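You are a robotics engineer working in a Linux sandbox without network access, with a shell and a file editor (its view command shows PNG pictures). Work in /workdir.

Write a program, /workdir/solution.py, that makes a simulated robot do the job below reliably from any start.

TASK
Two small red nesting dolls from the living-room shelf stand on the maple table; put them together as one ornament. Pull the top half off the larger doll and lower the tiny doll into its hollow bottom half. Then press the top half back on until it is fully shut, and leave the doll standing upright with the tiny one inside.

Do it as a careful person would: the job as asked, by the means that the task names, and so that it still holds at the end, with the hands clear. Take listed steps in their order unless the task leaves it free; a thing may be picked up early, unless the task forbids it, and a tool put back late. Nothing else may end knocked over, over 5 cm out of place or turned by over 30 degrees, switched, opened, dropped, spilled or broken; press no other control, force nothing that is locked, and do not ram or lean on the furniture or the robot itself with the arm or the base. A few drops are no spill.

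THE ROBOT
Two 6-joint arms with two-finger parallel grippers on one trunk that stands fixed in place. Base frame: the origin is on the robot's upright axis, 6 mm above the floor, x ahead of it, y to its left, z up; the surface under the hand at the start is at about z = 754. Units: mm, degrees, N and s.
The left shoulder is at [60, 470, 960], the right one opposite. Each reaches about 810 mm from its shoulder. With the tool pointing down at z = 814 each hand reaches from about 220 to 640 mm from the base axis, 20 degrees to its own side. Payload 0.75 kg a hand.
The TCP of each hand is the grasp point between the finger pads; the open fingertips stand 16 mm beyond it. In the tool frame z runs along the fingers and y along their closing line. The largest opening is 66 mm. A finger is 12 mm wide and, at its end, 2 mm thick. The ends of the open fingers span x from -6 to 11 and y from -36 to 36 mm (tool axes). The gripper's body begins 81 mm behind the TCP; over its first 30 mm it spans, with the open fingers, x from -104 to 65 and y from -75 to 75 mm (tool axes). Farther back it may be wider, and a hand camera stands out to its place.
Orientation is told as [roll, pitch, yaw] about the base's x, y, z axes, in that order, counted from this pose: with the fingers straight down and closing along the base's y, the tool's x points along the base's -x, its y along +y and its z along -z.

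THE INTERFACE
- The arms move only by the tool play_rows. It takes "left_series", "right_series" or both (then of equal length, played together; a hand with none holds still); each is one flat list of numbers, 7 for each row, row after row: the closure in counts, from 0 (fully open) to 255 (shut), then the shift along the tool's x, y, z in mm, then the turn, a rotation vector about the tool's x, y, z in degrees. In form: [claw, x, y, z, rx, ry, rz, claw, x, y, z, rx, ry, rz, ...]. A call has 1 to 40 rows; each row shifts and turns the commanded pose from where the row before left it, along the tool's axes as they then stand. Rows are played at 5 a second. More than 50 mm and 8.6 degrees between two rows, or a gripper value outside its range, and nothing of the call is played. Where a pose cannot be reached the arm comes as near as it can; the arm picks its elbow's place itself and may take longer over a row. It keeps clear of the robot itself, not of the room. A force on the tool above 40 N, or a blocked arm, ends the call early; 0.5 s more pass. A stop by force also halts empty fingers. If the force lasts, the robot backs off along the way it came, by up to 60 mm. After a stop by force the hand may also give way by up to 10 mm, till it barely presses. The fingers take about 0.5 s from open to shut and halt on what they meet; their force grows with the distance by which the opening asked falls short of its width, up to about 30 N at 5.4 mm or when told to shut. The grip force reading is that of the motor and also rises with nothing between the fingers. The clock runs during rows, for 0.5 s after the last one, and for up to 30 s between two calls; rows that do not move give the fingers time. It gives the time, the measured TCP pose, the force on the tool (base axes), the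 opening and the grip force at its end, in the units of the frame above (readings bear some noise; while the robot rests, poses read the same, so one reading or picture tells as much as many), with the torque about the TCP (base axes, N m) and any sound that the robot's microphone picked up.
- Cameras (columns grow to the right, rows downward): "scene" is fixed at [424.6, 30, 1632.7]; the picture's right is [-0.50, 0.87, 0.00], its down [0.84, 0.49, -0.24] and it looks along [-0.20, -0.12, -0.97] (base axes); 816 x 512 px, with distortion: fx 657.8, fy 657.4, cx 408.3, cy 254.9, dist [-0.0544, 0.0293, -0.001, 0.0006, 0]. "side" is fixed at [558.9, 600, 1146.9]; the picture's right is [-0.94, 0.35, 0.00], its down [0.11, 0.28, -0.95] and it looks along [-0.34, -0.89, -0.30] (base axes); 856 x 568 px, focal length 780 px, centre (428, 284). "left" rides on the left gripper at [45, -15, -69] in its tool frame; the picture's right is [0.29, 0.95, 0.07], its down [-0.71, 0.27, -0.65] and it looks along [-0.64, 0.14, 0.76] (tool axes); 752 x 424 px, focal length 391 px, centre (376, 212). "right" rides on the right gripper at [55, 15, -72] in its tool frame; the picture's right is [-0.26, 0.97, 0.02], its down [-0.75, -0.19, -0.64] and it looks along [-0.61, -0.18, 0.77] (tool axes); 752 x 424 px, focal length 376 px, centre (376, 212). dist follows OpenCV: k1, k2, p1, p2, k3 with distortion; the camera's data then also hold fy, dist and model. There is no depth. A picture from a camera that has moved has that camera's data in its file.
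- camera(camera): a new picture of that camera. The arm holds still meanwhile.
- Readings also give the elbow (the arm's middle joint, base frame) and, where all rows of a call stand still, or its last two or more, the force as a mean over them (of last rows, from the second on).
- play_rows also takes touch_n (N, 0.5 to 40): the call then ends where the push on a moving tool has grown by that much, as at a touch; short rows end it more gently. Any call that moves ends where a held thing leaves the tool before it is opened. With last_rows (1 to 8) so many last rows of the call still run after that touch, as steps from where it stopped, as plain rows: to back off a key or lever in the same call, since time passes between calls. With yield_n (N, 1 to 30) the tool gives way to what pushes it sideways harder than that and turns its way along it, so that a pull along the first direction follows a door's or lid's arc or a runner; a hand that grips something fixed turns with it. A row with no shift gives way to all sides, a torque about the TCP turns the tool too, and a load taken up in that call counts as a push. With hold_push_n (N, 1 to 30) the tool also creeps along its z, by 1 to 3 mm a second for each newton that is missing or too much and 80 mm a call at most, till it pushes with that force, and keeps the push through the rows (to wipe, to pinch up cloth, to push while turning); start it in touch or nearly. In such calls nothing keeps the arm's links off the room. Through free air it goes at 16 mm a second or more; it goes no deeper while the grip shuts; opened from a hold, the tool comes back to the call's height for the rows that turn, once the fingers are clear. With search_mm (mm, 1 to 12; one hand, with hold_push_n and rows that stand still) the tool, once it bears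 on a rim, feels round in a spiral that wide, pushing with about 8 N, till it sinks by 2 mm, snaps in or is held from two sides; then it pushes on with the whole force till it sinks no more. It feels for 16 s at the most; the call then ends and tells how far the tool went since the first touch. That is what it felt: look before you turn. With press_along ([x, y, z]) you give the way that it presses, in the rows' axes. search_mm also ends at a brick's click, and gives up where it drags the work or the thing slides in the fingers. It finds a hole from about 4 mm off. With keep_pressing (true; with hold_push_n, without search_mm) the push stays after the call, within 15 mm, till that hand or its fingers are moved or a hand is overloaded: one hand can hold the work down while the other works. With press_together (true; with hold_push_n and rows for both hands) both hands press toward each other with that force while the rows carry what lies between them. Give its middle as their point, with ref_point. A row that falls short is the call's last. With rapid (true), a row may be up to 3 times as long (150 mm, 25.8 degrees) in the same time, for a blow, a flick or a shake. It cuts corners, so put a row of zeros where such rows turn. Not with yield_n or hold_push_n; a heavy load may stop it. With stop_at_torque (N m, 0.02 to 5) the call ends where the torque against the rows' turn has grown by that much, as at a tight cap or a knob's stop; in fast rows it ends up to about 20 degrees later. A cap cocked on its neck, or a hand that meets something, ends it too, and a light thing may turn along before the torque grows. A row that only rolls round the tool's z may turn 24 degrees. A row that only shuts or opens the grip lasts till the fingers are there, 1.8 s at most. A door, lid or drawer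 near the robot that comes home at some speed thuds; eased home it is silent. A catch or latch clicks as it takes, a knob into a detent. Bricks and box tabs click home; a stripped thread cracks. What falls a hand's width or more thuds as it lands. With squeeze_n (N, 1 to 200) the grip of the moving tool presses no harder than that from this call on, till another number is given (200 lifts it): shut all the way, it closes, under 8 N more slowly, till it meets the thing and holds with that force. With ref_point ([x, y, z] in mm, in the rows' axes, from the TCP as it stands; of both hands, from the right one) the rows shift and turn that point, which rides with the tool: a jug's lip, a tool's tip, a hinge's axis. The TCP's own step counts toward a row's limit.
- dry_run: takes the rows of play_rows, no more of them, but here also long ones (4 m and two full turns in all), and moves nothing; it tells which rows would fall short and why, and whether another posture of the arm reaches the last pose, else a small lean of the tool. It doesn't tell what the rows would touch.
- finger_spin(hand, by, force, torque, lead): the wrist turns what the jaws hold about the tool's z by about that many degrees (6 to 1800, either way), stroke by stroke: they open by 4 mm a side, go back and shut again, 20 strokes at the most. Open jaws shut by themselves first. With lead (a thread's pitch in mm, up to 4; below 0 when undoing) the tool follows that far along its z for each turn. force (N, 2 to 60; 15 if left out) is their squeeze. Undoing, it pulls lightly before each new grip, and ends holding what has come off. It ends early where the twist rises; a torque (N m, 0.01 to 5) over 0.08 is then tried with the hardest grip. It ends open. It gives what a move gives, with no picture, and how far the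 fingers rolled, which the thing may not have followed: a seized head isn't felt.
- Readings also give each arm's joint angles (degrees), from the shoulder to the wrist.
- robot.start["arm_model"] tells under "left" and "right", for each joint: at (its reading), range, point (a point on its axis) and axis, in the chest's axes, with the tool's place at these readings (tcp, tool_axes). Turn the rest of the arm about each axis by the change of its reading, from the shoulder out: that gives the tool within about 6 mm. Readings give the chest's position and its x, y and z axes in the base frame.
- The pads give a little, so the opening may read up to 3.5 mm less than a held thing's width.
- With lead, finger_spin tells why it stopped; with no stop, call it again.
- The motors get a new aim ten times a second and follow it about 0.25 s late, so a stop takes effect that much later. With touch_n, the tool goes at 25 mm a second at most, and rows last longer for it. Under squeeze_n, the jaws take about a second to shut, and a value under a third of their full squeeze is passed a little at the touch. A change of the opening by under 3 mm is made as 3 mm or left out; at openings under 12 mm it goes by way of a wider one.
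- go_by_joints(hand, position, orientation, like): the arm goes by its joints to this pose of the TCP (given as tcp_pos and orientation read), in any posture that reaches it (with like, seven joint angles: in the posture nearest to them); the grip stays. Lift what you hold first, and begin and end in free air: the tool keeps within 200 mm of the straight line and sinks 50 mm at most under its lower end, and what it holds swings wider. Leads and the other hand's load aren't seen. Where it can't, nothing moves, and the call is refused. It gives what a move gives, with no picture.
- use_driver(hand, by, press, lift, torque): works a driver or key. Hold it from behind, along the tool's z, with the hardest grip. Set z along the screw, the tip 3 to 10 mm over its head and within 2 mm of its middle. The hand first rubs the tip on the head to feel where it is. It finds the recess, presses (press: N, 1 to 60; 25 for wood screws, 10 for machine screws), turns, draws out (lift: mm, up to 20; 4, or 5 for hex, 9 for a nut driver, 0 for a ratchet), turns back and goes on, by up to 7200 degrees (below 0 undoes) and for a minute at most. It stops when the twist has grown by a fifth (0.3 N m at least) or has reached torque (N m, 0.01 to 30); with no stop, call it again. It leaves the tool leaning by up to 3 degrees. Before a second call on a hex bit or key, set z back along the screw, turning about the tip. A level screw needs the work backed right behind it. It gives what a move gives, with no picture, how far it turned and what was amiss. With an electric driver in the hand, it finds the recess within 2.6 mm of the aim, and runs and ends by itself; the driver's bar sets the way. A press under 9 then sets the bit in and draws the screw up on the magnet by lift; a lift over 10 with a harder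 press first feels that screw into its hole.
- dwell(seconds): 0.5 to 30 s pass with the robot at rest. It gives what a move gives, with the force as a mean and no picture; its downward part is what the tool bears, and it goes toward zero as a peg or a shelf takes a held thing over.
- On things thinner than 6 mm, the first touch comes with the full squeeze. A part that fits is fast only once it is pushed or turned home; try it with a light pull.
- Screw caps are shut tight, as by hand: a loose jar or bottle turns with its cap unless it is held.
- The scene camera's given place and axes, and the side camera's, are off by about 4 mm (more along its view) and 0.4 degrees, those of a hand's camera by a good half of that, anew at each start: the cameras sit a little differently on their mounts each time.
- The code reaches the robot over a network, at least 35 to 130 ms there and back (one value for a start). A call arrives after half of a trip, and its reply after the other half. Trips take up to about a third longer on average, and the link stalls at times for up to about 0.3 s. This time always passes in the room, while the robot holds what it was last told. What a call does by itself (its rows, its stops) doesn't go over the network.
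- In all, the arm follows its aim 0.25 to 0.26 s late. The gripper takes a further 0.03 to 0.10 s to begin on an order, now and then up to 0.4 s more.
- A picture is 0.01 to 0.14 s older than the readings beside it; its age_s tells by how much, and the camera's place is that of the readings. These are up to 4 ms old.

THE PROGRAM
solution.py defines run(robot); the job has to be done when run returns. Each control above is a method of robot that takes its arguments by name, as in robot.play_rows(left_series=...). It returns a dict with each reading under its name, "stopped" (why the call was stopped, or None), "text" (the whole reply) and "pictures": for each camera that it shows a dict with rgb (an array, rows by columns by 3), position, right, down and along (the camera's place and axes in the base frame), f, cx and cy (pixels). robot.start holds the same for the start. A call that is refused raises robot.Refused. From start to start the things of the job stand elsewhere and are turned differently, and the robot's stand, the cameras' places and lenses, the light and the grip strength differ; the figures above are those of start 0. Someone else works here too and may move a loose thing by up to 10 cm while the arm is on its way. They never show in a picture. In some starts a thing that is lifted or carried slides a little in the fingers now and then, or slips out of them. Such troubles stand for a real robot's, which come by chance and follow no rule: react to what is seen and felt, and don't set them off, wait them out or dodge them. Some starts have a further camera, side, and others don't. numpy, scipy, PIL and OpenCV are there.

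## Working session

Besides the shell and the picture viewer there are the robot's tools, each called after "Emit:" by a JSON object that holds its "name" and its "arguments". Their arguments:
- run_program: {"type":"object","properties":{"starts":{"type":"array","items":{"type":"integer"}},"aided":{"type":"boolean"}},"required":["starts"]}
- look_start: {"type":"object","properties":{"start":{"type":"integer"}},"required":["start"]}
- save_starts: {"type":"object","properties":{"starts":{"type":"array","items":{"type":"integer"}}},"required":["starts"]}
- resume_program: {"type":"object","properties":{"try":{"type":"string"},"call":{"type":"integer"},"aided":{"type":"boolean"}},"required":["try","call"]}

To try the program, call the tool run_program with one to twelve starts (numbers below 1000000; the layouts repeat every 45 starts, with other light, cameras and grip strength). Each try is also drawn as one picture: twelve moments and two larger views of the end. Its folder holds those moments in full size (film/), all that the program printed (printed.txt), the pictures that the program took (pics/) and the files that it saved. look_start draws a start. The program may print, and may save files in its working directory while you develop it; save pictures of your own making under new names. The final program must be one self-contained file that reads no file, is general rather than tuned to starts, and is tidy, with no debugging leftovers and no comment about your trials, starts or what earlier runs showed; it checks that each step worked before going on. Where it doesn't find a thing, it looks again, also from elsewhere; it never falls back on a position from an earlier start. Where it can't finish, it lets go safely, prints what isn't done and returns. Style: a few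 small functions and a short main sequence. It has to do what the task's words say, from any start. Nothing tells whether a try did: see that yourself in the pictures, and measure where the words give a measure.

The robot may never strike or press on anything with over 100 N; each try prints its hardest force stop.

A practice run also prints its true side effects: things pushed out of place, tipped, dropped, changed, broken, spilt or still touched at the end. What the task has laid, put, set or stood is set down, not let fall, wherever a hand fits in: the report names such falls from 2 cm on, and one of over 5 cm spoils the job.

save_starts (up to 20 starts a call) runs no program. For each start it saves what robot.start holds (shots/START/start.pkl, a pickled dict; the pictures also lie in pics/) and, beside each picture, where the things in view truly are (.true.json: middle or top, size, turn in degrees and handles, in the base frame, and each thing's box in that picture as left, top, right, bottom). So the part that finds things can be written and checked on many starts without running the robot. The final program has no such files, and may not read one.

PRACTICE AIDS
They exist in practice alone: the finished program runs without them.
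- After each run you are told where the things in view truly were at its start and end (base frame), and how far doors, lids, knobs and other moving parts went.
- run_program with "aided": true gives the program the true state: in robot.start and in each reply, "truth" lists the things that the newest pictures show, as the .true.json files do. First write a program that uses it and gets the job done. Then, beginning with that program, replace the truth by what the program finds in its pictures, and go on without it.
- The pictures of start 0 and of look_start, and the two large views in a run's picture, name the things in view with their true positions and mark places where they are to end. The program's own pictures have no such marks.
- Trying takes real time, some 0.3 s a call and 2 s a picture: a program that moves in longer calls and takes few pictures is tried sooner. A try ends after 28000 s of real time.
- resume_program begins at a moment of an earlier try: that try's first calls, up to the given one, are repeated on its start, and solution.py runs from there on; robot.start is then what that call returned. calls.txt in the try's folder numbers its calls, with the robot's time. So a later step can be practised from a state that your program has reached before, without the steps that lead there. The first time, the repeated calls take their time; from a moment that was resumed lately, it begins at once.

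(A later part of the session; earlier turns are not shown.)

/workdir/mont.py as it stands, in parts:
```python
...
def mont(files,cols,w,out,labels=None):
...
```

View /workdir/pics/m.png

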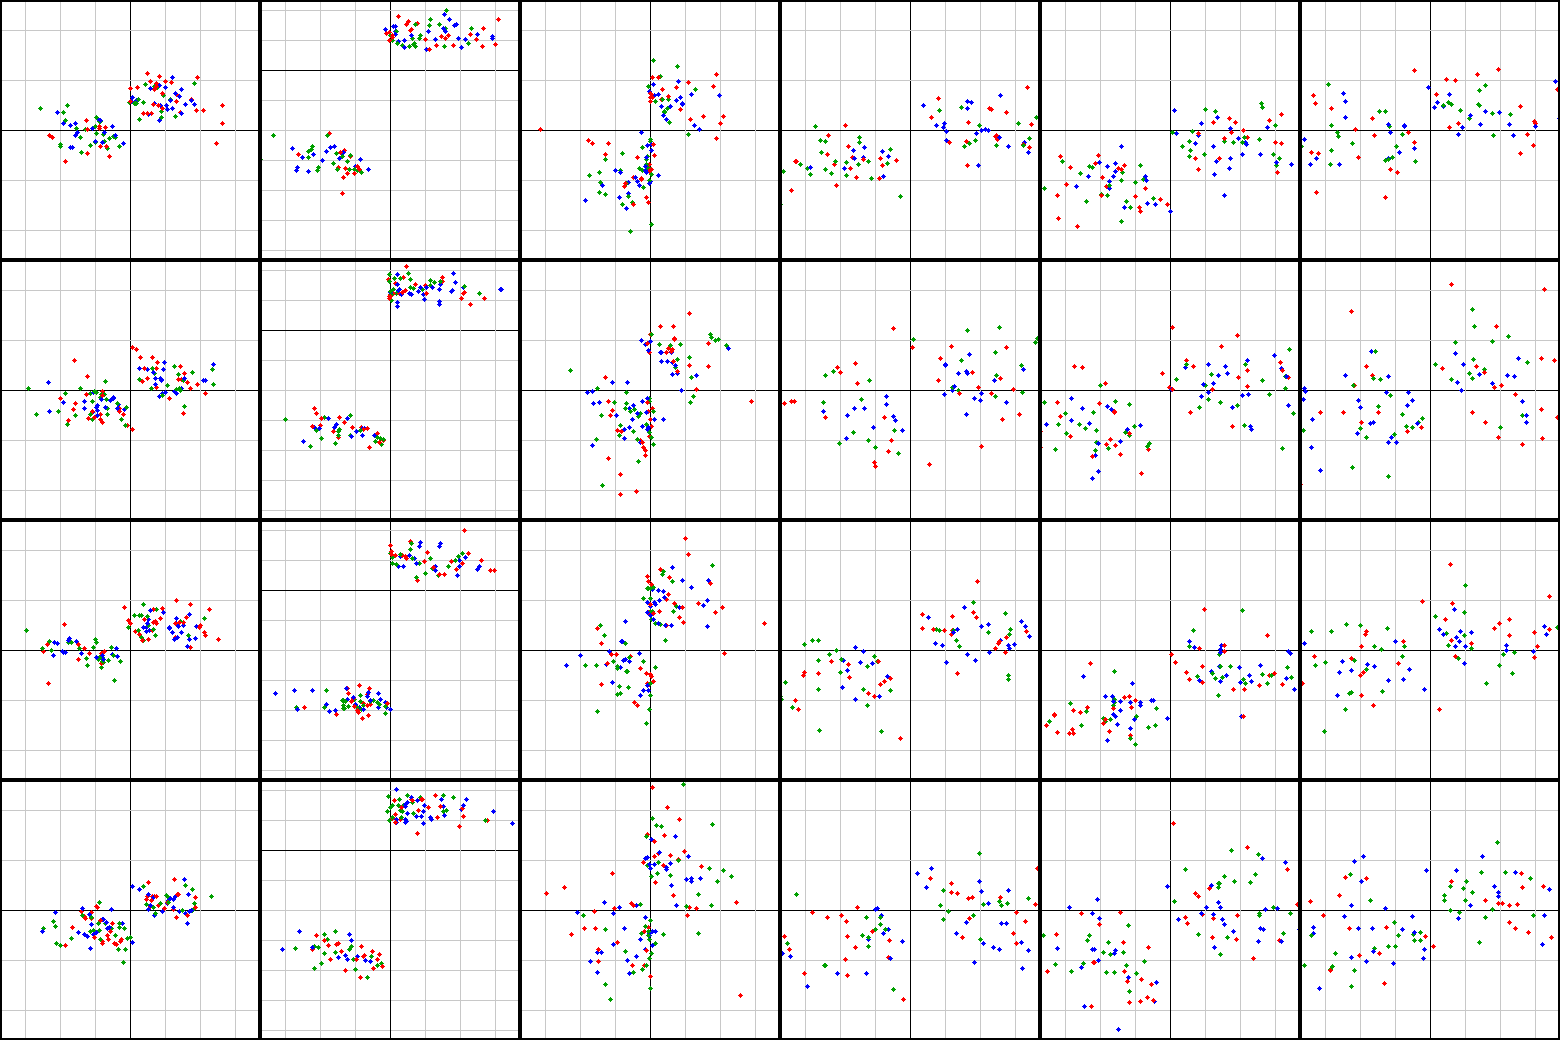

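```bash
cd /workdir && ls && cat base.py && cat vis.py
```

```text
an.py
base.py
crop.py
e.py
e_pull.py
fing.py
kin.py
lst.py
mont.py
pics
prof.py
prof2.py
runs
shots
show.py
solution.py
start0
vis.py
import numpy as np, cv2, pickle, time
from scipy.spatial.transform import Rotation as Rot
np.set_printoptions(precision=2,suppress=True,linewidth=170)
SIDE={'left':-1,'right':1}
UP=np.array([0,0,1.])
FLANGE=np.array([[0,0,1.],[0,1,0],[-1,0,0]])
LIM=np.array([[-175,175],[-104,70],[2,178],[-175,175],[-105,126],[-175,175.]])
def rot(ax,deg): return Rot.from_euler(ax,deg,degrees=True).as_matrix()
def shoulder(h): return np.array([60,-470.*SIDE[h],960])
def fk(h,q):
    s=SIDE[h]
    A=rot('ZY',[s*q[0],q[1]]);B=A@rot('Y',q[2]-90);C=B@rot('XYX',[s*q[3],q[4],s*q[5]])
    return shoulder(h)+A@[59.55,0,300]+300*B[:,0]+199.75*C[:,0],C@FLANGE
def ik(h,p,R,like=None):
    s=SIDE[h];w=p-199.75*R[:,2]-shoulder(h);d=np.linalg.norm(w);L=np.hypot(59.55,300)
    if d>L+299.9: return None
    az=np.degrees(np.arctan2(w[1],w[0]));off=np.degrees(np.arctan2(59.55,300))
    q1=np.degrees(np.arccos(w[2]/d)-np.arccos((L*L+d*d-9e4)/(2*L*d)))-off
    q2=180-np.degrees(np.arccos((L*L+9e4-d*d)/(600*L)))+off
    a,b,c=Rot.from_matrix(rot('ZY',[az,q1+q2-90]).T@R@FLANGE.T).as_euler('XYX',degrees=True)
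    wr=lambda x:(x+180)%360-180
    c1=np.array([s*az,q1,q2,s*a,b,s*c]);c2=np.array([s*az,q1,q2,wr(s*a+180),-b,wr(s*c+180)])
    if like is None: return c1
    return min((c1,c2),key=lambda q:np.abs(q-like).sum())
def attitude(az,pitch,flip=False):
    return rot('ZYX',[az,pitch,180*flip])@FLANGE
def rpy(R): return Rot.from_matrix(R@np.diag([-1.,1,-1])).as_euler('xyz',degrees=True)
def rpose(r,h): return np.array(r[h+'_tcp_pos']), rot('xyz',r[h+'_orientation'])@np.diag([-1.,1,-1])
def rq(r,h): return np.delete(r[h+'_joint angles'],2)
LOG=[];QUIET=False
class Arm:
    def __init__(s,robot,h,cmd=None,claw=0):
        s.robot=robot;s.h=h;s.r=robot.start;s.claw=claw
        s.p,s.R=cmd or rpose(s.r,h)
    def play(s,poses,**kw):
        rows=[]
        for p,R in poses:
            rows+=[int(s.claw),*(s.R.T@(p-s.p)),*Rot.from_matrix(s.R.T@R).as_rotvec(degrees=True)]
            s.p,s.R=np.array(p,float),R
        for i in range(0,len(rows),280):
            s.r=s.robot.play_rows(**{s.h+'_series':[float(x) for x in rows[i:i+280]]},**kw)
            if s.r['stopped']: print('STOPPED',s.r['stopped']);s.p,s.R=rpose(s.r,s.h);break
        LOG.append(dict(kind='move',h=s.h,p=s.p,R=s.R,r={k:v for k,v in s.r.items() if k!='pictures'}))
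        return s.r
    def line(s,p,R=None,step=20,rest=1,**kw):
        R=s.R if R is None else R;p=np.array(p,float)
        rv=Rot.from_matrix(s.R.T@R).as_rotvec()
        n=int(max(np.linalg.norm(p-s.p)/step,np.degrees(np.linalg.norm(rv))/8))+1
        P=[(s.p+(p-s.p)*t,s.R@Rot.from_rotvec(rv*t).as_matrix()) for t in np.arange(1,n+1)/n]
        return s.play(P+P[-1:]*rest,**kw)
    def joints(s,p,R):
        q0=ik(s.h,s.p,s.R,rq(s.r,s.h));q1=ik(s.h,np.array(p,float),R)
        for n in range(2,200):
            P=[fk(s.h,q0+(q1-q0)*t) for t in np.linspace(0,1,n)]
            if all(np.linalg.norm(a[0]-b[0])<35 and Rot.from_matrix(a[1].T@b[1]).magnitude()<np.radians(8) for a,b in zip(P,P[1:])): break
        return s.play(P[1:]+P[-1:])
    def grip(s,claw,**kw):
        s.claw=claw;return s.play([(s.p,s.R)]*2,**kw)
    def show(s,tag=''):
        p,R=rpose(s.r,s.h);q=rq(s.r,s.h)
        if not QUIET: print(tag,s.h,s.r['time_s'],'at',p,'err',p-s.p,'dq',q-ik(s.h,s.p,s.R,q),'F',s.r[s.h+'_force'],'w',s.r[s.h+'_grip_width'],s.r[s.h+'_finger_force'],s.r.get('heard',''))
def snap(robot,c,tag=''):
    r=robot.camera(camera=c);LOG.append(dict(kind='pic',cam=c,tag=tag,pic=r['pictures'][c],truth=r.get('truth')));return r
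def dump(): pickle.dump(LOG,open('log.pkl','wb'))
from scipy.interpolate import PchipInterpolator
from scipy.ndimage import map_coordinates
def unit(v): return v/np.linalg.norm(v,axis=-1,keepdims=True)
class View:
    def __init__(s,pic,shift=0):
        s.pic=pic;s.rgb=pic['rgb'];s.eye=np.array(pic['position'])+shift;s.axes=np.array([pic['right'],pic['down'],pic['along']]);s.f=pic['f']
        s.light=cv2.GaussianBlur(s.rgb[...,1].astype(np.float32),(0,0),.8);s.free=np.ones(s.light.shape,np.uint8)
    def project(s,P):
        c=s.pic;X=(np.atleast_2d(P)-s.eye)@s.axes.T
        x,y=X[:,0]/X[:,2],X[:,1]/X[:,2]
        if 'dist' in c:
            k1,k2,p1,p2,k3=c['dist'];r=x*x+y*y;g=1+r*(k1+r*(k2+r*k3))
            x,y=x*g+2*p1*x*y+p2*(r+2*x*x),y*g+p1*(r+2*y*y)+2*p2*x*y
        return np.c_[c['cx']+c['f']*x,c['cy']+c.get('fy',c['f'])*y]-.5
    def trace(s,P,N):
        u=s.project(P);return u,unit(s.project(P+.1*N)-u)
    def slide(s,P,N,w):
        u,n=s.trace(P,N);gy,gx=np.gradient(cv2.GaussianBlur(np.log(s.light+20),(0,0),2));k=s.free/(np.hypot(gx,gy)+.03)
        pad=w+100;gx,gy=np.pad(gx*k,pad),np.pad(gy*k,pad);ok=((u>-90)&(u<np.array(s.light.shape[::-1])+90)).all(1)
        S=sum(a*gx[y-w:y+w+1,x-w:x+w+1]+b*gy[y-w:y+w+1,x-w:x+w+1] for (x,y),(a,b) in zip(u[ok].round().astype(int)+pad,n[ok]))
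        iy,ix=np.unravel_index(S.argmax(),S.shape)
        return np.array([ix-w,iy-w])@s.axes[:2]*((P.mean(0)-s.eye)@s.axes[2])/s.f,S.max()/len(u)
    def edges(s,u,n,w):
        t=np.arange(-w-1,w+1.01,.25);X=u[:,None]+t[:,None]*n[:,None];X=[X[...,1],X[...,0]]
        I=map_coordinates(s.light,X,order=1);F=map_coordinates(s.free,X,order=0);g=(I[:,8:]-I[:,:-8])*F[:,8:]*F[:,:-8]
        return t[4:-4][g.argmax(1)],(g.max(1)>6)&(F[:,len(t)//2]>0)
FINGER=np.array([[-13.6,36.8,-20.3],[-.55,33.2,16],[9.05,33.2,16],[9.05,35.8,16],[16.5,51.4,-20.3]])
def calibrate(r,h):
    p,R=rpose(r,h);v=View(r['pictures'][h]);P=[];N=[]
    for sg in (-1,1):
        F=(FINGER*[1,sg,1])@R.T+p
        for a in (0,1,3):
            q=F[a]+np.linspace(.15,.85,10)[:,None]*(F[a+1]-F[a]);P.append(q);N.append(sg*unit(np.cross(F[a+1]-F[a],q-v.eye)))
    P=np.vstack(P);N=np.vstack(N);t,_=v.slide(P,N,35)
    for w in (16,12,8,5,3):
        u,n=v.trace(P+t,N);e,ok=v.edges(u,n,w);J=np.stack([((v.project(P+t+d)-u)*n).sum(1) for d in np.eye(3)],1);x=np.zeros(3)
        for k in (8,4,2,1):
            W=ok/(1+((e-J@x)/k)**2);x=np.linalg.solve(J.T@(W[:,None]*J)+.05*np.eye(3),J.T@(W*e))
        t=t+x
    return -R.T@t
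def handview(robot,a,tag=''):
    r=snap(robot,a.h,tag);p,R=rpose(a.r,a.h);v=View(r['pictures'][a.h],R@a.cal);w=a.r[a.h+'_grip_width'];LOG[-1].update(p=p,R=R,cal=a.cal,w=w)
    maskf(v,p,R,w);v.truth=r.get('truth');return v
def maskf(v,p,R,w):
    for sg in (-1,1):
        F=FINGER-[0,33-w/2,0];F[0]+=(F[0]-F[1]);F[4]+=.7*(F[4]-F[3]);u=v.project((F*[1,sg,1])@R.T+p).round().astype(np.int32)
        cv2.fillPoly(v.free,[u],0);cv2.polylines(v.free,[u],True,0,11)
PZ=[0,.05,.1,.15,.2,.25,.3,.35,.4,.45,.5,.55,.6,.65,.7,.75,.8,.85,.9,.95,.98,.995,1]
PR=[.21,.2264,.2415,.2562,.2698,.2796,.2848,.287,.2862,.2826,.2768,.269,.257,.2418,.229,.2199,.2121,.2008,.1797,.1356,.0863,.043,0]
def profile(z0=0,z1=1):
    t=np.r_[0,np.cumsum(np.hypot(np.diff(PZ),np.diff(PR)))];c=PchipInterpolator(t,np.c_[PR,PZ]);t=np.linspace(*np.interp([z0,z1],PZ,t),60);d=c(t,1)
    return np.c_[c(t),np.arctan2(-d[:,0],d[:,1])]
def outline(eye,pr,p,R,H):
    r,z,n=(pr*[H,H,1]).T;C=R.T@(eye-p);cs=(r*np.cos(n)+(z-C[2])*np.sin(n))/(np.cos(n)*np.hypot(*C[:2]));ok=np.abs(cs)<1
    d=np.arccos(cs[ok]);t=np.arctan2(C[1],C[0])+np.r_[d,-d];r,z,n=[np.tile(x[ok],2) for x in (r,z,n)]
    return np.c_[r*np.cos(t),r*np.sin(t),z]@R.T+p,np.c_[np.cos(n)*np.cos(t),np.cos(n)*np.sin(t),np.sin(n)]@R.T
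def fit(v,p,H,pr=None,w0=70):
    pr=profile(.1,1) if pr is None else pr;R=np.eye(3);best=[]
    for k in (.85,.92,1,1.08,1.16):
        q=v.eye+(p-v.eye)*k;t,sc=v.slide(*outline(v.eye,pr,q,R,H),w0);best.append((sc,q+t))
    sc,p=max(best,key=lambda b:b[0])
    for w in (8,6,4,3,2,2):
        P,N=outline(v.eye,pr,p,R,H);u,n=v.trace(P,N);e,ok=v.edges(u,n,w);J=np.stack([((v.project(P+d*.1)-u)*n).sum(1)*10 for d in np.eye(3)],1);J=np.c_[J,np.cross(P-p,J)[:,:2]];x=np.zeros(5)
        L=np.diag([1e-3]*3+[3000]*2);x0=np.r_[0,0,0,-Rot.from_matrix(R).as_rotvec()[:2]]
        for k in (w/2,w/3,w/4):
            W=ok/(1+((e-J@x)/k)**2);x=np.linalg.solve(J.T@(W[:,None]*J)+L,J.T@(W*e)+L@x0)
        p=p+x[:3];R=Rot.from_rotvec([*x[3:],0]).as_matrix()@R
    print('fit',p,Rot.from_matrix(R).as_rotvec(degrees=True),round(sc,2),(ok&(abs(e)<1)).sum(),ok.sum())
    return p,R
def reach(a,p,R,n=3):
    for i in range(n):
        q=rq(a.r,a.h);pm,Rm=rpose(a.r,a.h)
        if i and np.linalg.norm(pm-p)<1.5: break
        off=ik(a.h,a.p,a.R,q)-ik(a.h,pm,Rm,q)
        a.line(*fk(a.h,ik(a.h,p,R,q)+off),step=8)
        print(' reach',rpose(a.r,a.h)[0]-p)
def tr(t,tag=''):
    print(tag,[(x['name'][:3],x['centre'],x['tilt'],x['yaw']) for x in t if 'second' in x['name'] or tag=='tiny' and 'doll' in x['name']])

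def jac(h,q):
    p,R=fk(h,q);return np.array([(fk(h,q+d)[0]-p)/1000/np.radians(.01) for d in np.eye(6)*.01]).T
KJ=np.array([3.8,2.5,5,.5,4,1])
def both(A,B,PA,PB):
    kw={}
    for s,P in ((A,PA),(B,PB)):
        rows=[]
        for p,R in P:
            rows+=[int(s.claw),*(s.R.T@(p-s.p)),*Rot.from_matrix(s.R.T@R).as_rotvec(degrees=True)];s.p,s.R=p,R
        kw[s.h+'_series']=[float(x) for x in rows]
    A.r=B.r=A.robot.play_rows(**kw)
    for s in (A,B):
        if s.r['stopped']: print('STOPPED',s.r['stopped']);s.p,s.R=rpose(s.r,s.h)
        LOG.append(dict(kind='move',h=s.h,p=s.p,R=s.R,r={k:v for k,v in s.r.items() if k!='pictures'}))
```

```bash
cd /workdir && cat e_pull.py && echo ------- && cat e.py && echo ------ && cat kin.py && cat show.py crop.py mont.py && ls runs
```

```text
def run(robot):
    t={x['name'][:3]:x for x in robot.start['truth']};d=np.r_[t['sec']['centre'][:2],t['sec']['foot_top_z'][0]];H=t['top']['foot_top_z'][1]-d[2]
    B=Arm(robot,'left',claw=50);T=Arm(robot,'right',claw=80)
    for a in (B,T): a.cal=calibrate(robot.start,a.h)
    RB=attitude(-95,37);RT=attitude(85,37)
    g=lambda p,R,h,pad,D=np.eye(3),past=0:(p+D@(UP*h-R@np.array(pad)+past*unit(R[:,2]*[1,1,0])),D@R)
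    back=np.array([.3,0,-1.])
    T.joints(*g(d,RT,.6*H,-60*back));p,D=fit(handview(robot,T),d,H)
    reach(T,*g(p,RT,.7*H,[0,0,30],D),1);pT,DT=fit(handview(robot,T),p,H,w0=25)
    T.line(T.p+[-20,-130,60])
    B.joints(*g(d,RB,.6*H,-60*back));p,D=fit(handview(robot,B),d,H)
    reach(B,*g(p,RB,.28*H,[0,0,40],D),1);p,D=fit(handview(robot,B),p,H,w0=25)
    reach(B,*g(p,RB,9,[9,0,16],D));p,D=fit(handview(robot,B),p,H,w0=15)
    reach(B,*g(p,RB,6,[9,0,16],D))
    B.grip(255,squeeze_n=5);B.show();B.grip(255,squeeze_n=200);v=handview(robot,B);tr(v.truth)
    T.line(*g(pT,RT,.7*H,[0,0,35],DT))
    reach(T,*g(pT,RT,.61*H,[9,0,16],DT,3));handview(robot,T)
    T.grip(255,squeeze_n=5);T.show();T.grip(255,squeeze_n=200);T.show();tr(handview(robot,T).truth);snap(robot,'side')
    qT=ik(T.h,T.p,T.R);qB=ik(B.h,B.p,B.R);dT=jac(T.h,qT)[2]/KJ;dB=jac(B.h,qB)[2]/KJ
    for F in range(6,40,3):
        both(T,B,[fk(T.h,qT+dT*F)]*2,[fk(B.h,qB-dB*max(0,F-12))]*2);r=T.r
        print(F,r['right_tcp_pos'],r['right_force'][2],r['right_grip_width'],r['right_finger_force'],r['left_tcp_pos'],r['left_grip_width'],r.get('heard',''),end='');t=handview(robot,B).truth;tr(t)
        t={x['name'][:3]:x for x in t}
        if t['top']['centre'][2]-t['sec']['centre'][2]>40 or T.r['right_grip_width']<10: break
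    handview(robot,T);snap(robot,'side')
    dump()
-------
def run(robot):
    L=Arm(robot,'left');R=Arm(robot,'right');rng=np.random.default_rng(1)
    L.joints([450,170,900],attitude(-95,37));R.joints([450,-80,900],attitude(45,60))
    q0={a:ik(a.h,a.p,a.R) for a in (L,R)};lo=np.array([-.25,-1.9,-.1,-.4,-.7,-.3]);hi=np.array([.25,.5,.3,.4,0,.3])
    for i in range(120):
        P=[]
        for a in (L,R):
            q=rq(a.r,a.h);c=ik(a.h,a.p,a.R,q);t=q0[a]+rng.uniform(-1,1,6)*np.array([.6,.8,.8,1.5,1.2,1.5]);t=t+np.where(t>q,hi,lo);n=(1,3,6)[i%3]
            P.append([fk(a.h,c+(t-c)*min(1,k/n)) for k in range(1,n+2)])
        both(L,R,*P)
    dump()
------
import numpy as np, pickle, json, os
from scipy.spatial.transform import Rotation as Rot
R0=np.diag([-1.,1,-1])
def pose(r,h):
    return np.array(r[h+'_tcp_pos']), Rot.from_euler('xyz',r[h+'_orientation'],degrees=True).as_matrix()@R0
def load(s): return pickle.load(open(f'/workdir/shots/{s}/start.pkl','rb'))
def truth(s,c='scene'): return {x['name']:x for x in json.load(open(f'/workdir/shots/{s}/pics/000_{c}.true.json'))['things']}
STARTS=sorted(int(x) for x in os.listdir('/workdir/shots'))
BOT,TOP,TINY='second smallest nesting doll','top of the second smallest nesting doll','smallest nesting doll'
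np.set_printoptions(precision=2,suppress=True,linewidth=170)
import sys,glob,pickle
from mont import *
run=sorted(glob.glob('runs/*'+sys.argv[1]+'*/'))[-1]
F=sorted(glob.glob(run+'pics/*.png'));F=[f for f in F if '/000_' not in f]
if len(sys.argv)>2: F=eval(sys.argv[2])
cols=int(sys.argv[3]) if len(sys.argv)>3 else 3
mont(F,cols,1500//cols,'pics/m.png',[f.split('/')[-1] for f in F])
import sys,glob
from mont import *
def crops(spec,cols=4,w=400):
    ims=[];L=[]
    for run,sel in spec:
        F=sorted(glob.glob(sorted(glob.glob('runs/'+run+'*/'))[-1]+'pics/*.png'));F=[f for f in F if '/000_' not in f]
        for i in sel:
            im=cv2.imread(F[i])
            if im.shape[0]==424: im=im[:340,170:590][::-1,::-1]
            ims.append(im.copy());L.append(F[i].split('/')[-1])
    mont(ims,cols,w,'pics/m.png',L)
if __name__=='__main__': crops(*[eval(a) for a in sys.argv[1:]])
import sys,cv2,numpy as np
def mont(files,cols,w,out,labels=None):
    ims=[]
    for i,f in enumerate(files):
        im=cv2.imread(f) if isinstance(f,str) else f
        h=int(im.shape[0]*w/im.shape[1]); im=cv2.resize(im,(w,h),interpolation=cv2.INTER_AREA if w<im.shape[1] else cv2.INTER_CUBIC)
        if labels: cv2.putText(im,str(labels[i]),(3,14),0,0.5,(0,255,0),1)
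        ims.append(im)
    H=max(i.shape[0] for i in ims)
    ims=[np.pad(i,((0,H-i.shape[0]),(0,0),(0,0))) for i in ims]
    while len(ims)%cols: ims.append(np.zeros_like(ims[0]))
    cv2.imwrite(out,np.vstack([np.hstack(ims[i:i+cols]) for i in range(0,len(ims),cols)]))
004_start0
005_start0
006_start0
007_start0
008_start6
009_start6
010_start4
010_start6
011_start4
011_start6
```

View /workdir/start0/pics/000_side.png

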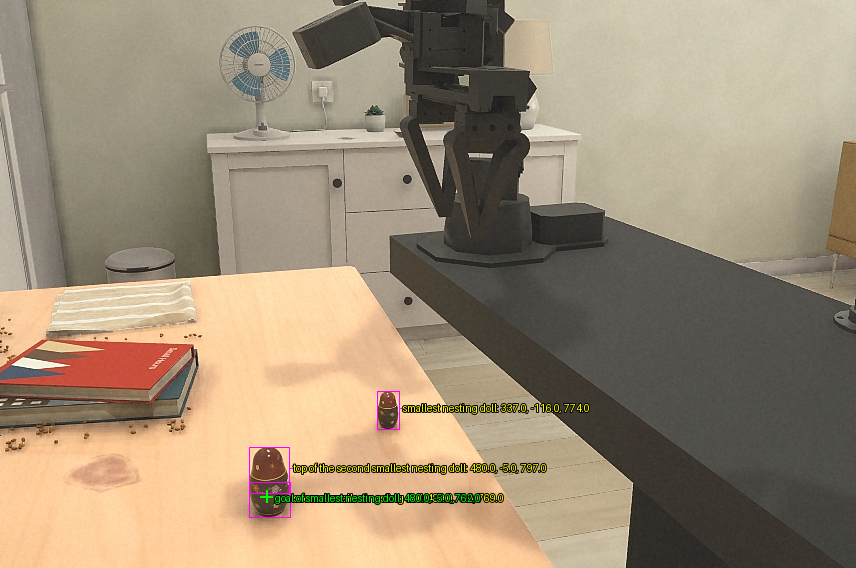

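```bash
cd /workdir && ls runs/010_start4 runs/010_start4/film runs/010_start4/pics; cat runs/010_start4/printed.txt; cat runs/010_start6/printed.txt; for r in 004 005 006 007; do echo == $r; tail -n 25 runs/${r}_start0/printed.txt | cut -c1-260; done
```

```text
runs/010_start4:
calls.txt
film
film.png
log.pkl
pics
printed.txt
solution.py

runs/010_start4/film:
00_0s.png
01_5s.png
02_5s.png
03_15s.png
04_20s.png
05_20s.png
06_25s.png
07_25s.png
08_30s.png
09_36s.png
10_36s.png
11_37s.png

runs/010_start4/pics:
000_left.json
000_left.png
000_right.json
000_right.png
000_scene.json
000_scene.png
000_side.json
000_side.png
003_right.json
003_right.png
005_right.json
005_right.png
009_left.json
009_left.png
011_left.json
011_left.png
013_left.json
013_left.png
020_left.json
020_left.png
027_right.json
027_right.png
030_right.json
030_right.png
031_side.json
031_side.png
033_left.json
033_left.png
036_left.json
036_left.png
038_left.json
038_left.png
039_right.json
039_right.png
040_side.json
040_side.png
fit [438.3    8.29 750.77] [ 0.12  0.69 -0.  ] 0.81 118 118
 reach [-0.37 -4.41 -5.1 ]
fit [438.44   8.34 750.72] [-0.07  0.32  0.  ] 0.76 120 120
fit [450.17  10.25 760.63] [ 0.1  -1.4  -0.01] 0.72 95 118
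 reach [-1.21  6.5  -5.15]
fit [449.46  11.69 759.54] [ 0.09 -1.15 -0.  ] 0.75 97 118
 reach [-0.48 -0.18  0.73]
fit [450.19  12.62 758.14] [ 0.23 -1.36 -0.  ] 0.76 99 114
 reach [-1.49  0.04  0.41]
 reach [ 0.31 -1.06 -1.09]
 reach [ 1.01 -0.76  0.31]
 left 23.2 at [451.5  18.9 781.6] err [-1.47 -1.74  2.59] dq [ 0.27 -0.37  0.26  0.25 -0.16 -0.15] F [-3.1, 2.4, 2.6] w 30.0 5.2 
 [('sec', [443.0, 8.0, 766.0], 0, 78.0), ('top', [443.0, 8.0, 791.0], 0, 78.0)]
 reach [2.67 0.94 0.62]
 reach [2.47 1.74 0.82]
 reach [-1.63 -1.86 -5.68]
 right 32.5 at [438.2   0.1 793. ] err [ 4.01 -2.34 -1.22] dq [-0.4   0.33 -0.23  0.07  0.02  0.01] F [-2.2, -1.5, 0.4] w 29.3 5.9 
 right 33.5 at [438.1   0.3 793.1] err [ 3.91 -2.14 -1.12] dq [-0.4   0.33 -0.23 -0.03  0.02 -0.09] F [4.3, 1.0, -0.6] w 28.5 26.2 pop
 [('sec', [441.0, 7.0, 766.0], 0, 77.0), ('top', [441.0, 7.0, 791.0], 0, 78.0)]
6 [438.3, 0.4, 793.4] -6.8 28.5 26.6 [450.4, 18.3, 781.5] 29.3  [('sec', [441.0, 7.0, 766.0], 0, 77.0), ('top', [441.0, 8.0, 791.0], 1, 78.0)]
9 [439.5, 4.0, 798.7] -8.4 28.5 26.1 [451.3, 19.1, 781.5] 29.3  [('sec', [442.0, 8.0, 766.0], 0, 78.0), ('top', [443.0, 11.0, 797.0], 2, 78.0)]
12 [441.2, 7.1, 809.7] -8.6 28.5 25.9 [451.3, 19.1, 781.5] 29.3  [('sec', [442.0, 8.0, 766.0], 0, 78.0), ('top', [445.0, 14.0, 808.0], 3, 78.0)]
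fit [475.24  68.25 742.41] [-0.91 -3.7   0.01] 0.74 116 118
 reach [-0.36 -2.81 -4.07]
fit [474.92  68.25 743.35] [-0.98 -4.06  0.07] 0.66 112 118
fit [483.35  74.33 753.2 ] [-0.21  2.54  0.01] 0.7 110 117
 reach [-3.11  3.3  -4.84]
fit [482.89  74.69 753.43] [ 0.07  2.43 -0.01] 0.68 88 113
 reach [-1.63  0.91 -0.81]
 reach [ 1.07 -0.29 -0.51]
fit [480.37  75.43 753.08] [-0.09  2.5  -0.01] 0.7 103 112
 reach [ 1.89 -2.2  -0.74]
 reach [-0.21 -2.4   0.06]
 reach [-0.71  0.1  -1.94]
 left 23.4 at [480.6  84.1 773.3] err [-0.79 -3.63 -0.87] dq [ 0.33  0.52 -0.76 -0.05  0.18  0.18] F [4.7, -2.0, 0.2] w 31.6 6.6 
 [('sec', [470.0, 71.0, 766.0], 4, 89.0), ('top', [471.0, 71.0, 793.0], 4, 89.0)]
 reach [ 2.05 -0.3  -0.76]
 reach [ 1.15  1.2  -0.86]
 reach [ 0.35  0.4  -2.46]
 right 32.5 at [469.5  65.5 792.8] err [-0.39  1.07  0.45] dq [ 0.05  0.06 -0.2  -0.   -0.01  0.26] F [-4.8, -1.2, 1.7] w 30.6 6.4 
 right 33.4 at [469.5  65.5 792.8] err [-0.39  1.07  0.45] dq [ 0.05  0.06 -0.2  -0.2  -0.01  0.56] F [-3.8, -1.8, 1.8] w 29.9 27.6 
 [('sec', [470.0, 71.0, 766.0], 4, 89.0), ('top', [471.0, 71.0, 793.0], 4, 89.0)]
6 [470.2, 71.5, 806.8] -3.5 14.6 28.9 [480.4, 84.8, 772.5] 29.2 pop [('sec', [470.0, 69.0, 768.0], 11, 87.0), ('top', [470.0, 64.0, 794.0], 11, 70.0)]
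9 [470.1, 71.4, 807.2] -7.6 14.3 25.6 [480.9, 85.2, 772.5] 28.9  [('sec', [470.0, 69.0, 768.0], 11, 86.0), ('top', [470.0, 63.0, 794.0], 11, 70.0)]
STOPPED stopped in row 2 (left hand): the held thing left the tool; the commanded pose is now the measured one
STOPPED stopped in row 2 (left hand): the held thing left the tool; the commanded pose is now the measured one
12 [473.6, 71.7, 815.1] 1.3 0.0 22.7 [481.6, 85.9, 772.2] 0.0 snap [('sec', [484.0, 54.0, 766.0], 0, -150.0), ('top', [484.0, 54.0, 793.0], 0, -165.0)]
== 004
right_elbow: [117.0, -371.9, 1243.8]
chest position: [-0.1, -0.1, 959.9]
chest axes: [[1.0, 0.0, 0.0], [0.0, 1.0, 0.0], [0.0, 0.0, 1.0]]
zero 43.6 [396.0, 100.7, 879.7] [-1.8, -37.8, -69.1] [12.6, -12.2, -3.5] 66.0 0.1 [40.3, 19.3, 0.0, 108.9, 47.3, 26.1, -68.0] None []
time_s: 45.2
left_tcp_pos: [396.0, 100.7, 879.7]
left_orientation: [-1.8, -37.8, -69.1]
left_force: [12.8, -12.0, -4.4]
left_mean force: [13.03, -11.23, -4.62]
left_ft_torque: [0.11, 0.34, -0.32]
left_grip_width: 66.0
left_finger_force: 0.0
left_joint angles: [40.3, 19.3, 0.0, 108.9, 47.3, 26.1, -68.0]
left_elbow: [179.0, 370.0, 1223.0]
right_tcp_pos: [265.7, -116.4, 1077.8]
right_orientation: [-0.5, 0.3, 0.0]
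right_force: [-0.1, -1.9, -2.2]
right_mean force: [-0.22, -1.69, -1.91]
right_ft_torque: [0.19, -0.11, 0.03]
right_grip_width: 66.0
right_finger_force: 0.1
right_joint angles: [59.8, 10.5, 0.0, 73.2, 0.0, 97.0, 59.8]
right_elbow: [117.0, -371.9, 1243.8]
chest position: [-0.1, -0.1, 959.9]
chest axes: [[1.0, 0.0, 0.0], [0.0, 1.0, 0.0], [0.0, 0.0, 1.0]]
== 005
j3 1 right 81.8 at [471.  -15.2 835.4] err [0.9  0.79 3.68] dq [-0.09 -0.19 -0.28  0.23  0.27 -0.15] F [-7.4, -6.9, 2.0] w 66.0 0.1 
j4 -1 right 82.8 at [470.8 -15.1 835.4] err [-0.15 -0.04  3.09] dq [-0.09 -0.19 -0.28  0.33  0.67 -0.15] F [-10.0, -10.8, 1.9] w 66.0 0.0 
j4 -1 right 83.8 at [471.7 -14.1 836.1] err [-0.09  0.02  3.18] dq [-0.09 -0.19 -0.38  0.33  0.77 -0.15] F [-2.6, -2.5, 4.2] w 66.0 0.1 
j4 -1 right 84.8 at [472.6 -13.5 836.7] err [-0.03 -0.3   3.17] dq [-0.09 -0.19 -0.28  0.33  0.77 -0.15] F [-6.5, -6.4, 3.4] w 66.0 0.1 
j4 -1 right 85.8 at [473.1 -12.5 836.9] err [-0.37 -0.23  2.75] dq [-0.09 -0.19 -0.28  0.33  0.87 -0.15] F [-5.6, -5.5, 3.8] w 66.0 0.0 
j4 -1 right 87.0 at [474.1 -11.6 837.8] err [-0.21 -0.25  3.02] dq [-0.09 -0.19 -0.38  0.33  0.77 -0.15] F [-4.2, -4.2, 3.4] w 66.0 0.1 
j4 -1 right 88.0 at [474.8 -10.9 838.3] err [-0.34 -0.47  2.89] dq [-0.09 -0.19 -0.28  0.33  0.87 -0.15] F [-3.2, -4.2, 3.5] w 66.0 0.0 
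j4 1 right 89.0 at [475.2 -10.4 838.8] err [0.89 0.95 4.02] dq [-0.09 -0.19 -0.28  0.23  0.17 -0.05] F [4.0, 4.0, 4.8] w 66.0 0.1 
j4 1 right 90.0 at [475.4 -10.8 838.5] err [1.93 1.47 4.35] dq [-0.09 -0.19 -0.28  0.13 -0.13  0.05] F [-0.1, -1.3, 2.2] w 66.0 0.1 
j4 1 right 91.0 at [474.  -12.4 837.3] err [1.37 0.8  3.77] dq [-0.09 -0.19 -0.28  0.13  0.17  0.05] F [-7.8, -8.0, 2.2] w 66.0 0.0 
j4 1 right 92.0 at [473.5 -12.6 836.5] err [1.71 1.52 3.58] dq [-0.09 -0.19 -0.18  0.13 -0.23  0.05] F [4.6, 4.4, 4.6] w 66.0 0.1 
j4 1 right 93.1 at [472.  -15.4 835.2] err [ 1.05 -0.34  2.89] dq [-0.09 -0.19 -0.18 -0.07  0.37  0.15] F [-15.2, -17.1, 1.9] w 66.0 0.0 
j4 1 right 94.1 at [472.  -15.3 835.2] err [1.9  0.69 3.48] dq [-0.09 -0.19 -0.28 -0.07 -0.03  0.15] F [5.4, 4.6, 4.4] w 66.0 0.0 
j5 -1 right 95.1 at [471.  -16.2 834.4] err [ 0.9  -0.21  2.68] dq [-0.09 -0.19 -0.18 -0.07  0.37  0.45] F [-12.6, -14.9, 1.1] w 66.0 0.0 
j5 -1 right 96.1 at [470.9 -16.1 834.4] err [ 0.8  -0.11  2.68] dq [-0.09 -0.19 -0.28  0.03  0.37  0.25] F [-8.0, -10.2, 1.7] w 66.0 0.0 
j5 -1 right 97.2 at [470.9 -16.  834.4] err [ 0.8  -0.01  2.68] dq [-0.09 -0.19 -0.28  0.03  0.37  0.05] F [-5.7, -6.2, 1.7] w 66.0 0.1 
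j5 -1 right 98.2 at [471.3 -15.9 834.9] err [1.2  0.09 3.18] dq [-0.09 -0.19 -0.38 -0.07  0.47  0.55] F [-15.3, -17.2, 1.2] w 66.0 0.2 
j5 -1 right 99.3 at [471.1 -15.8 834.9] err [1.   0.19 3.18] dq [-0.09 -0.19 -0.38  0.03  0.47  0.15] F [-5.2, -6.4, 3.2] w 66.0 0.0 
j5 -1 right 100.3 at [471.2 -15.9 834.9] err [1.1  0.09 3.18] dq [-0.09 -0.19 -0.38  0.03  0.47  0.65] F [-5.8, -7.0, 3.1] w 66.0 0.2 
j5 1 right 101.3 at [471.1 -15.6 835.1] err [1.   0.39 3.38] dq [-0.09 -0.09 -0.38  0.03  0.47  0.05] F [-0.7, -0.8, 3.6] w 66.0 0.0 
j5 1 right 102.3 at [471.3 -15.7 835.1] err [1.2  0.29 3.38] dq [-0.09 -0.09 -0.38  0.03  0.47 -0.05] F [0.1, -0.8, 4.2] w 66.0 0.1 
j5 1 right 103.4 at [471.5 -15.6 835. ] err [1.4  0.39 3.28] dq [-0.09 -0.09 -0.38  0.03  0.27  0.05] F [4.2, 5.6, 4.3] w 66.0 0.1 
j5 1 right 104.4 at [471.3 -15.9 834.4] err [1.2  0.09 2.68] dq [-0.09 -0.09 -0.28 -0.07  0.27  0.05] F [-0.5, -0.8, 3.1] w 66.0 0.1 
j5 1 right 105.4 at [471.4 -15.9 834.4] err [1.3  0.09 2.68] dq [-0.09 -0.09 -0.28 -0.07  0.27 -0.05] F [-0.7, -1.6, 3.1] w 66.0 0.0 
j5 1 right 106.5 at [471.4 -15.9 834.4] err [1.3  0.09 2.68] dq [-0.09 -0.09 -0.28 -0.07  0.27  0.05] F [-1.1, -1.2, 2.9] w 66.0 0.0 
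== 006
== 007
['stopped', 'text', 'time_s', 'chest position', 'chest axes', 'truth', 'pictures']
 right 37.4 at [466.5  48.  822.8] err [ 11.37 -11.06 -15.2 ] dq [-1.34  1.36 -0.12  0.08 -0.32 -1.17] F [0.3, -9.1, -5.0] w 20.8 30.0 
 left 37.4 at [496.7  12.1 780.9] err [15.49 12.27  4.97] dq [-1.76 -0.35 -0.02  0.27  0.06 -0.8 ] F [-7.6, 18.1, 3.1] w 31.9 28.3 
 [('sec', [494.0, 8.0, 769.0], 0, 70.0), ('sma', [337.0, -116.0, 774.0], 0, 68.0), ('top', [494.0, 8.0, 797.0], 0, 70.0)]
['stopped', 'text', 'time_s', 'chest position', 'chest axes', 'truth', 'pictures']
 right 38.8 at [465.9  47.4 823.4] err [ 10.77 -11.66 -18.6 ] dq [-1.34  1.79 -0.2  -0.08 -0.04 -1.02] F [-4.8, -15.8, -5.3] w 20.8 30.3 
 left 38.8 at [495.9  11.3 781.4] err [14.69 11.47  5.47] dq [-1.76 -0.35 -0.02  0.57  0.16 -0.6 ] F [-7.2, 18.9, 2.9] w 31.9 28.2 
 [('sec', [493.0, 7.0, 770.0], 0, 70.0), ('sma', [337.0, -116.0, 774.0], 0, 68.0), ('top', [493.0, 7.0, 798.0], 0, 70.0)]
['stopped', 'text', 'time_s', 'chest position', 'chest axes', 'truth', 'pictures']
 right 40.2 at [465.7  47.1 823.7] err [ 10.57 -11.96 -22.3 ] dq [-1.44  2.1  -0.27  0.25 -0.06 -1.36] F [-0.8, -12.0, -8.9] w 20.8 29.9 
 left 40.2 at [495.6  10.9 781.7] err [14.39 11.07  5.77] dq [-1.76 -0.35 -0.02  0.77  0.26 -0.6 ] F [-8.6, 19.2, 3.1] w 31.9 27.9 
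 [('sec', [493.0, 7.0, 770.0], 1, 70.0), ('sma', [337.0, -116.0, 774.0], 0, 68.0), ('top', [493.0, 7.0, 798.0], 1, 70.0)]
['stopped', 'text', 'time_s', 'chest position', 'chest axes', 'truth', 'pictures']
 right 41.6 at [465.5  46.4 824.2] err [ 10.37 -12.66 -25.8 ] dq [-1.44  2.41 -0.22  0.39 -0.1  -1.51] F [-2.7, -12.8, -10.2] w 21.1 29.9 
 left 41.6 at [495.4  10.4 782. ] err [14.19 10.57  6.07] dq [-1.76 -0.35 -0.02  0.97  0.36 -0.6 ] F [-8.8, 20.3, 4.3] w 31.9 28.2 
 [('sec', [493.0, 6.0, 770.0], 1, 70.0), ('sma', [337.0, -116.0, 774.0], 0, 68.0), ('top', [493.0, 7.0, 798.0], 1, 70.0)]
['stopped', 'text', 'time_s', 'chest position', 'chest axes', 'truth', 'pictures']
 right 43.0 at [465.3  46.2 824.4] err [ 10.17 -12.86 -29.6 ] dq [-1.44  2.82 -0.17  0.72 -0.24 -1.95] F [9.2, -3.1, -13.7] w 21.1 30.1 
 left 43.0 at [495.2  10.1 782.2] err [13.99 10.27  6.27] dq [-1.76 -0.35 -0.02  1.07  0.36 -0.6 ] F [-9.8, 19.7, 5.0] w 31.9 28.3 
 [('sec', [493.0, 6.0, 771.0], 1, 70.0), ('sma', [337.0, -116.0, 774.0], 0, 68.0), ('top', [493.0, 6.0, 799.0], 1, 70.0)]
['stopped', 'text', 'time_s', 'chest position', 'chest axes', 'truth', 'pictures']
 right 44.4 at [464.7  45.7 825. ] err [  9.57 -13.36 -33.  ] dq [-1.44  3.02 -0.1   0.55 -0.09 -1.8 ] F [-1.1, -13.0, -14.5] w 21.1 30.1 
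 left 44.4 at [494.7   9.  783.2] err [13.49  9.17  7.27] dq [-1.76 -0.35 -0.02  1.57  0.36 -0.6 ] F [-9.7, 20.1, 4.3] w 31.9 28.1 
 [('sec', [492.0, 5.0, 771.0], 1, 70.0), ('sma', [337.0, -116.0, 774.0], 0, 68.0), ('top', [492.0, 5.0, 799.0], 1, 70.0)]
['stopped', 'text', 'time_s', 'chest position', 'chest axes', 'truth', 'pictures']
```

```bash
cd /workdir && python -c "
from mont import *
F=['runs/010_start4/pics/'+x+'.png' for x in ['020_left','030_right','031_side','038_left','039_right','040_side']]
mont(F,3,620,'pics/m.png',[f.split('/')[-1] for f in F])"
```

```text
(no output)
```

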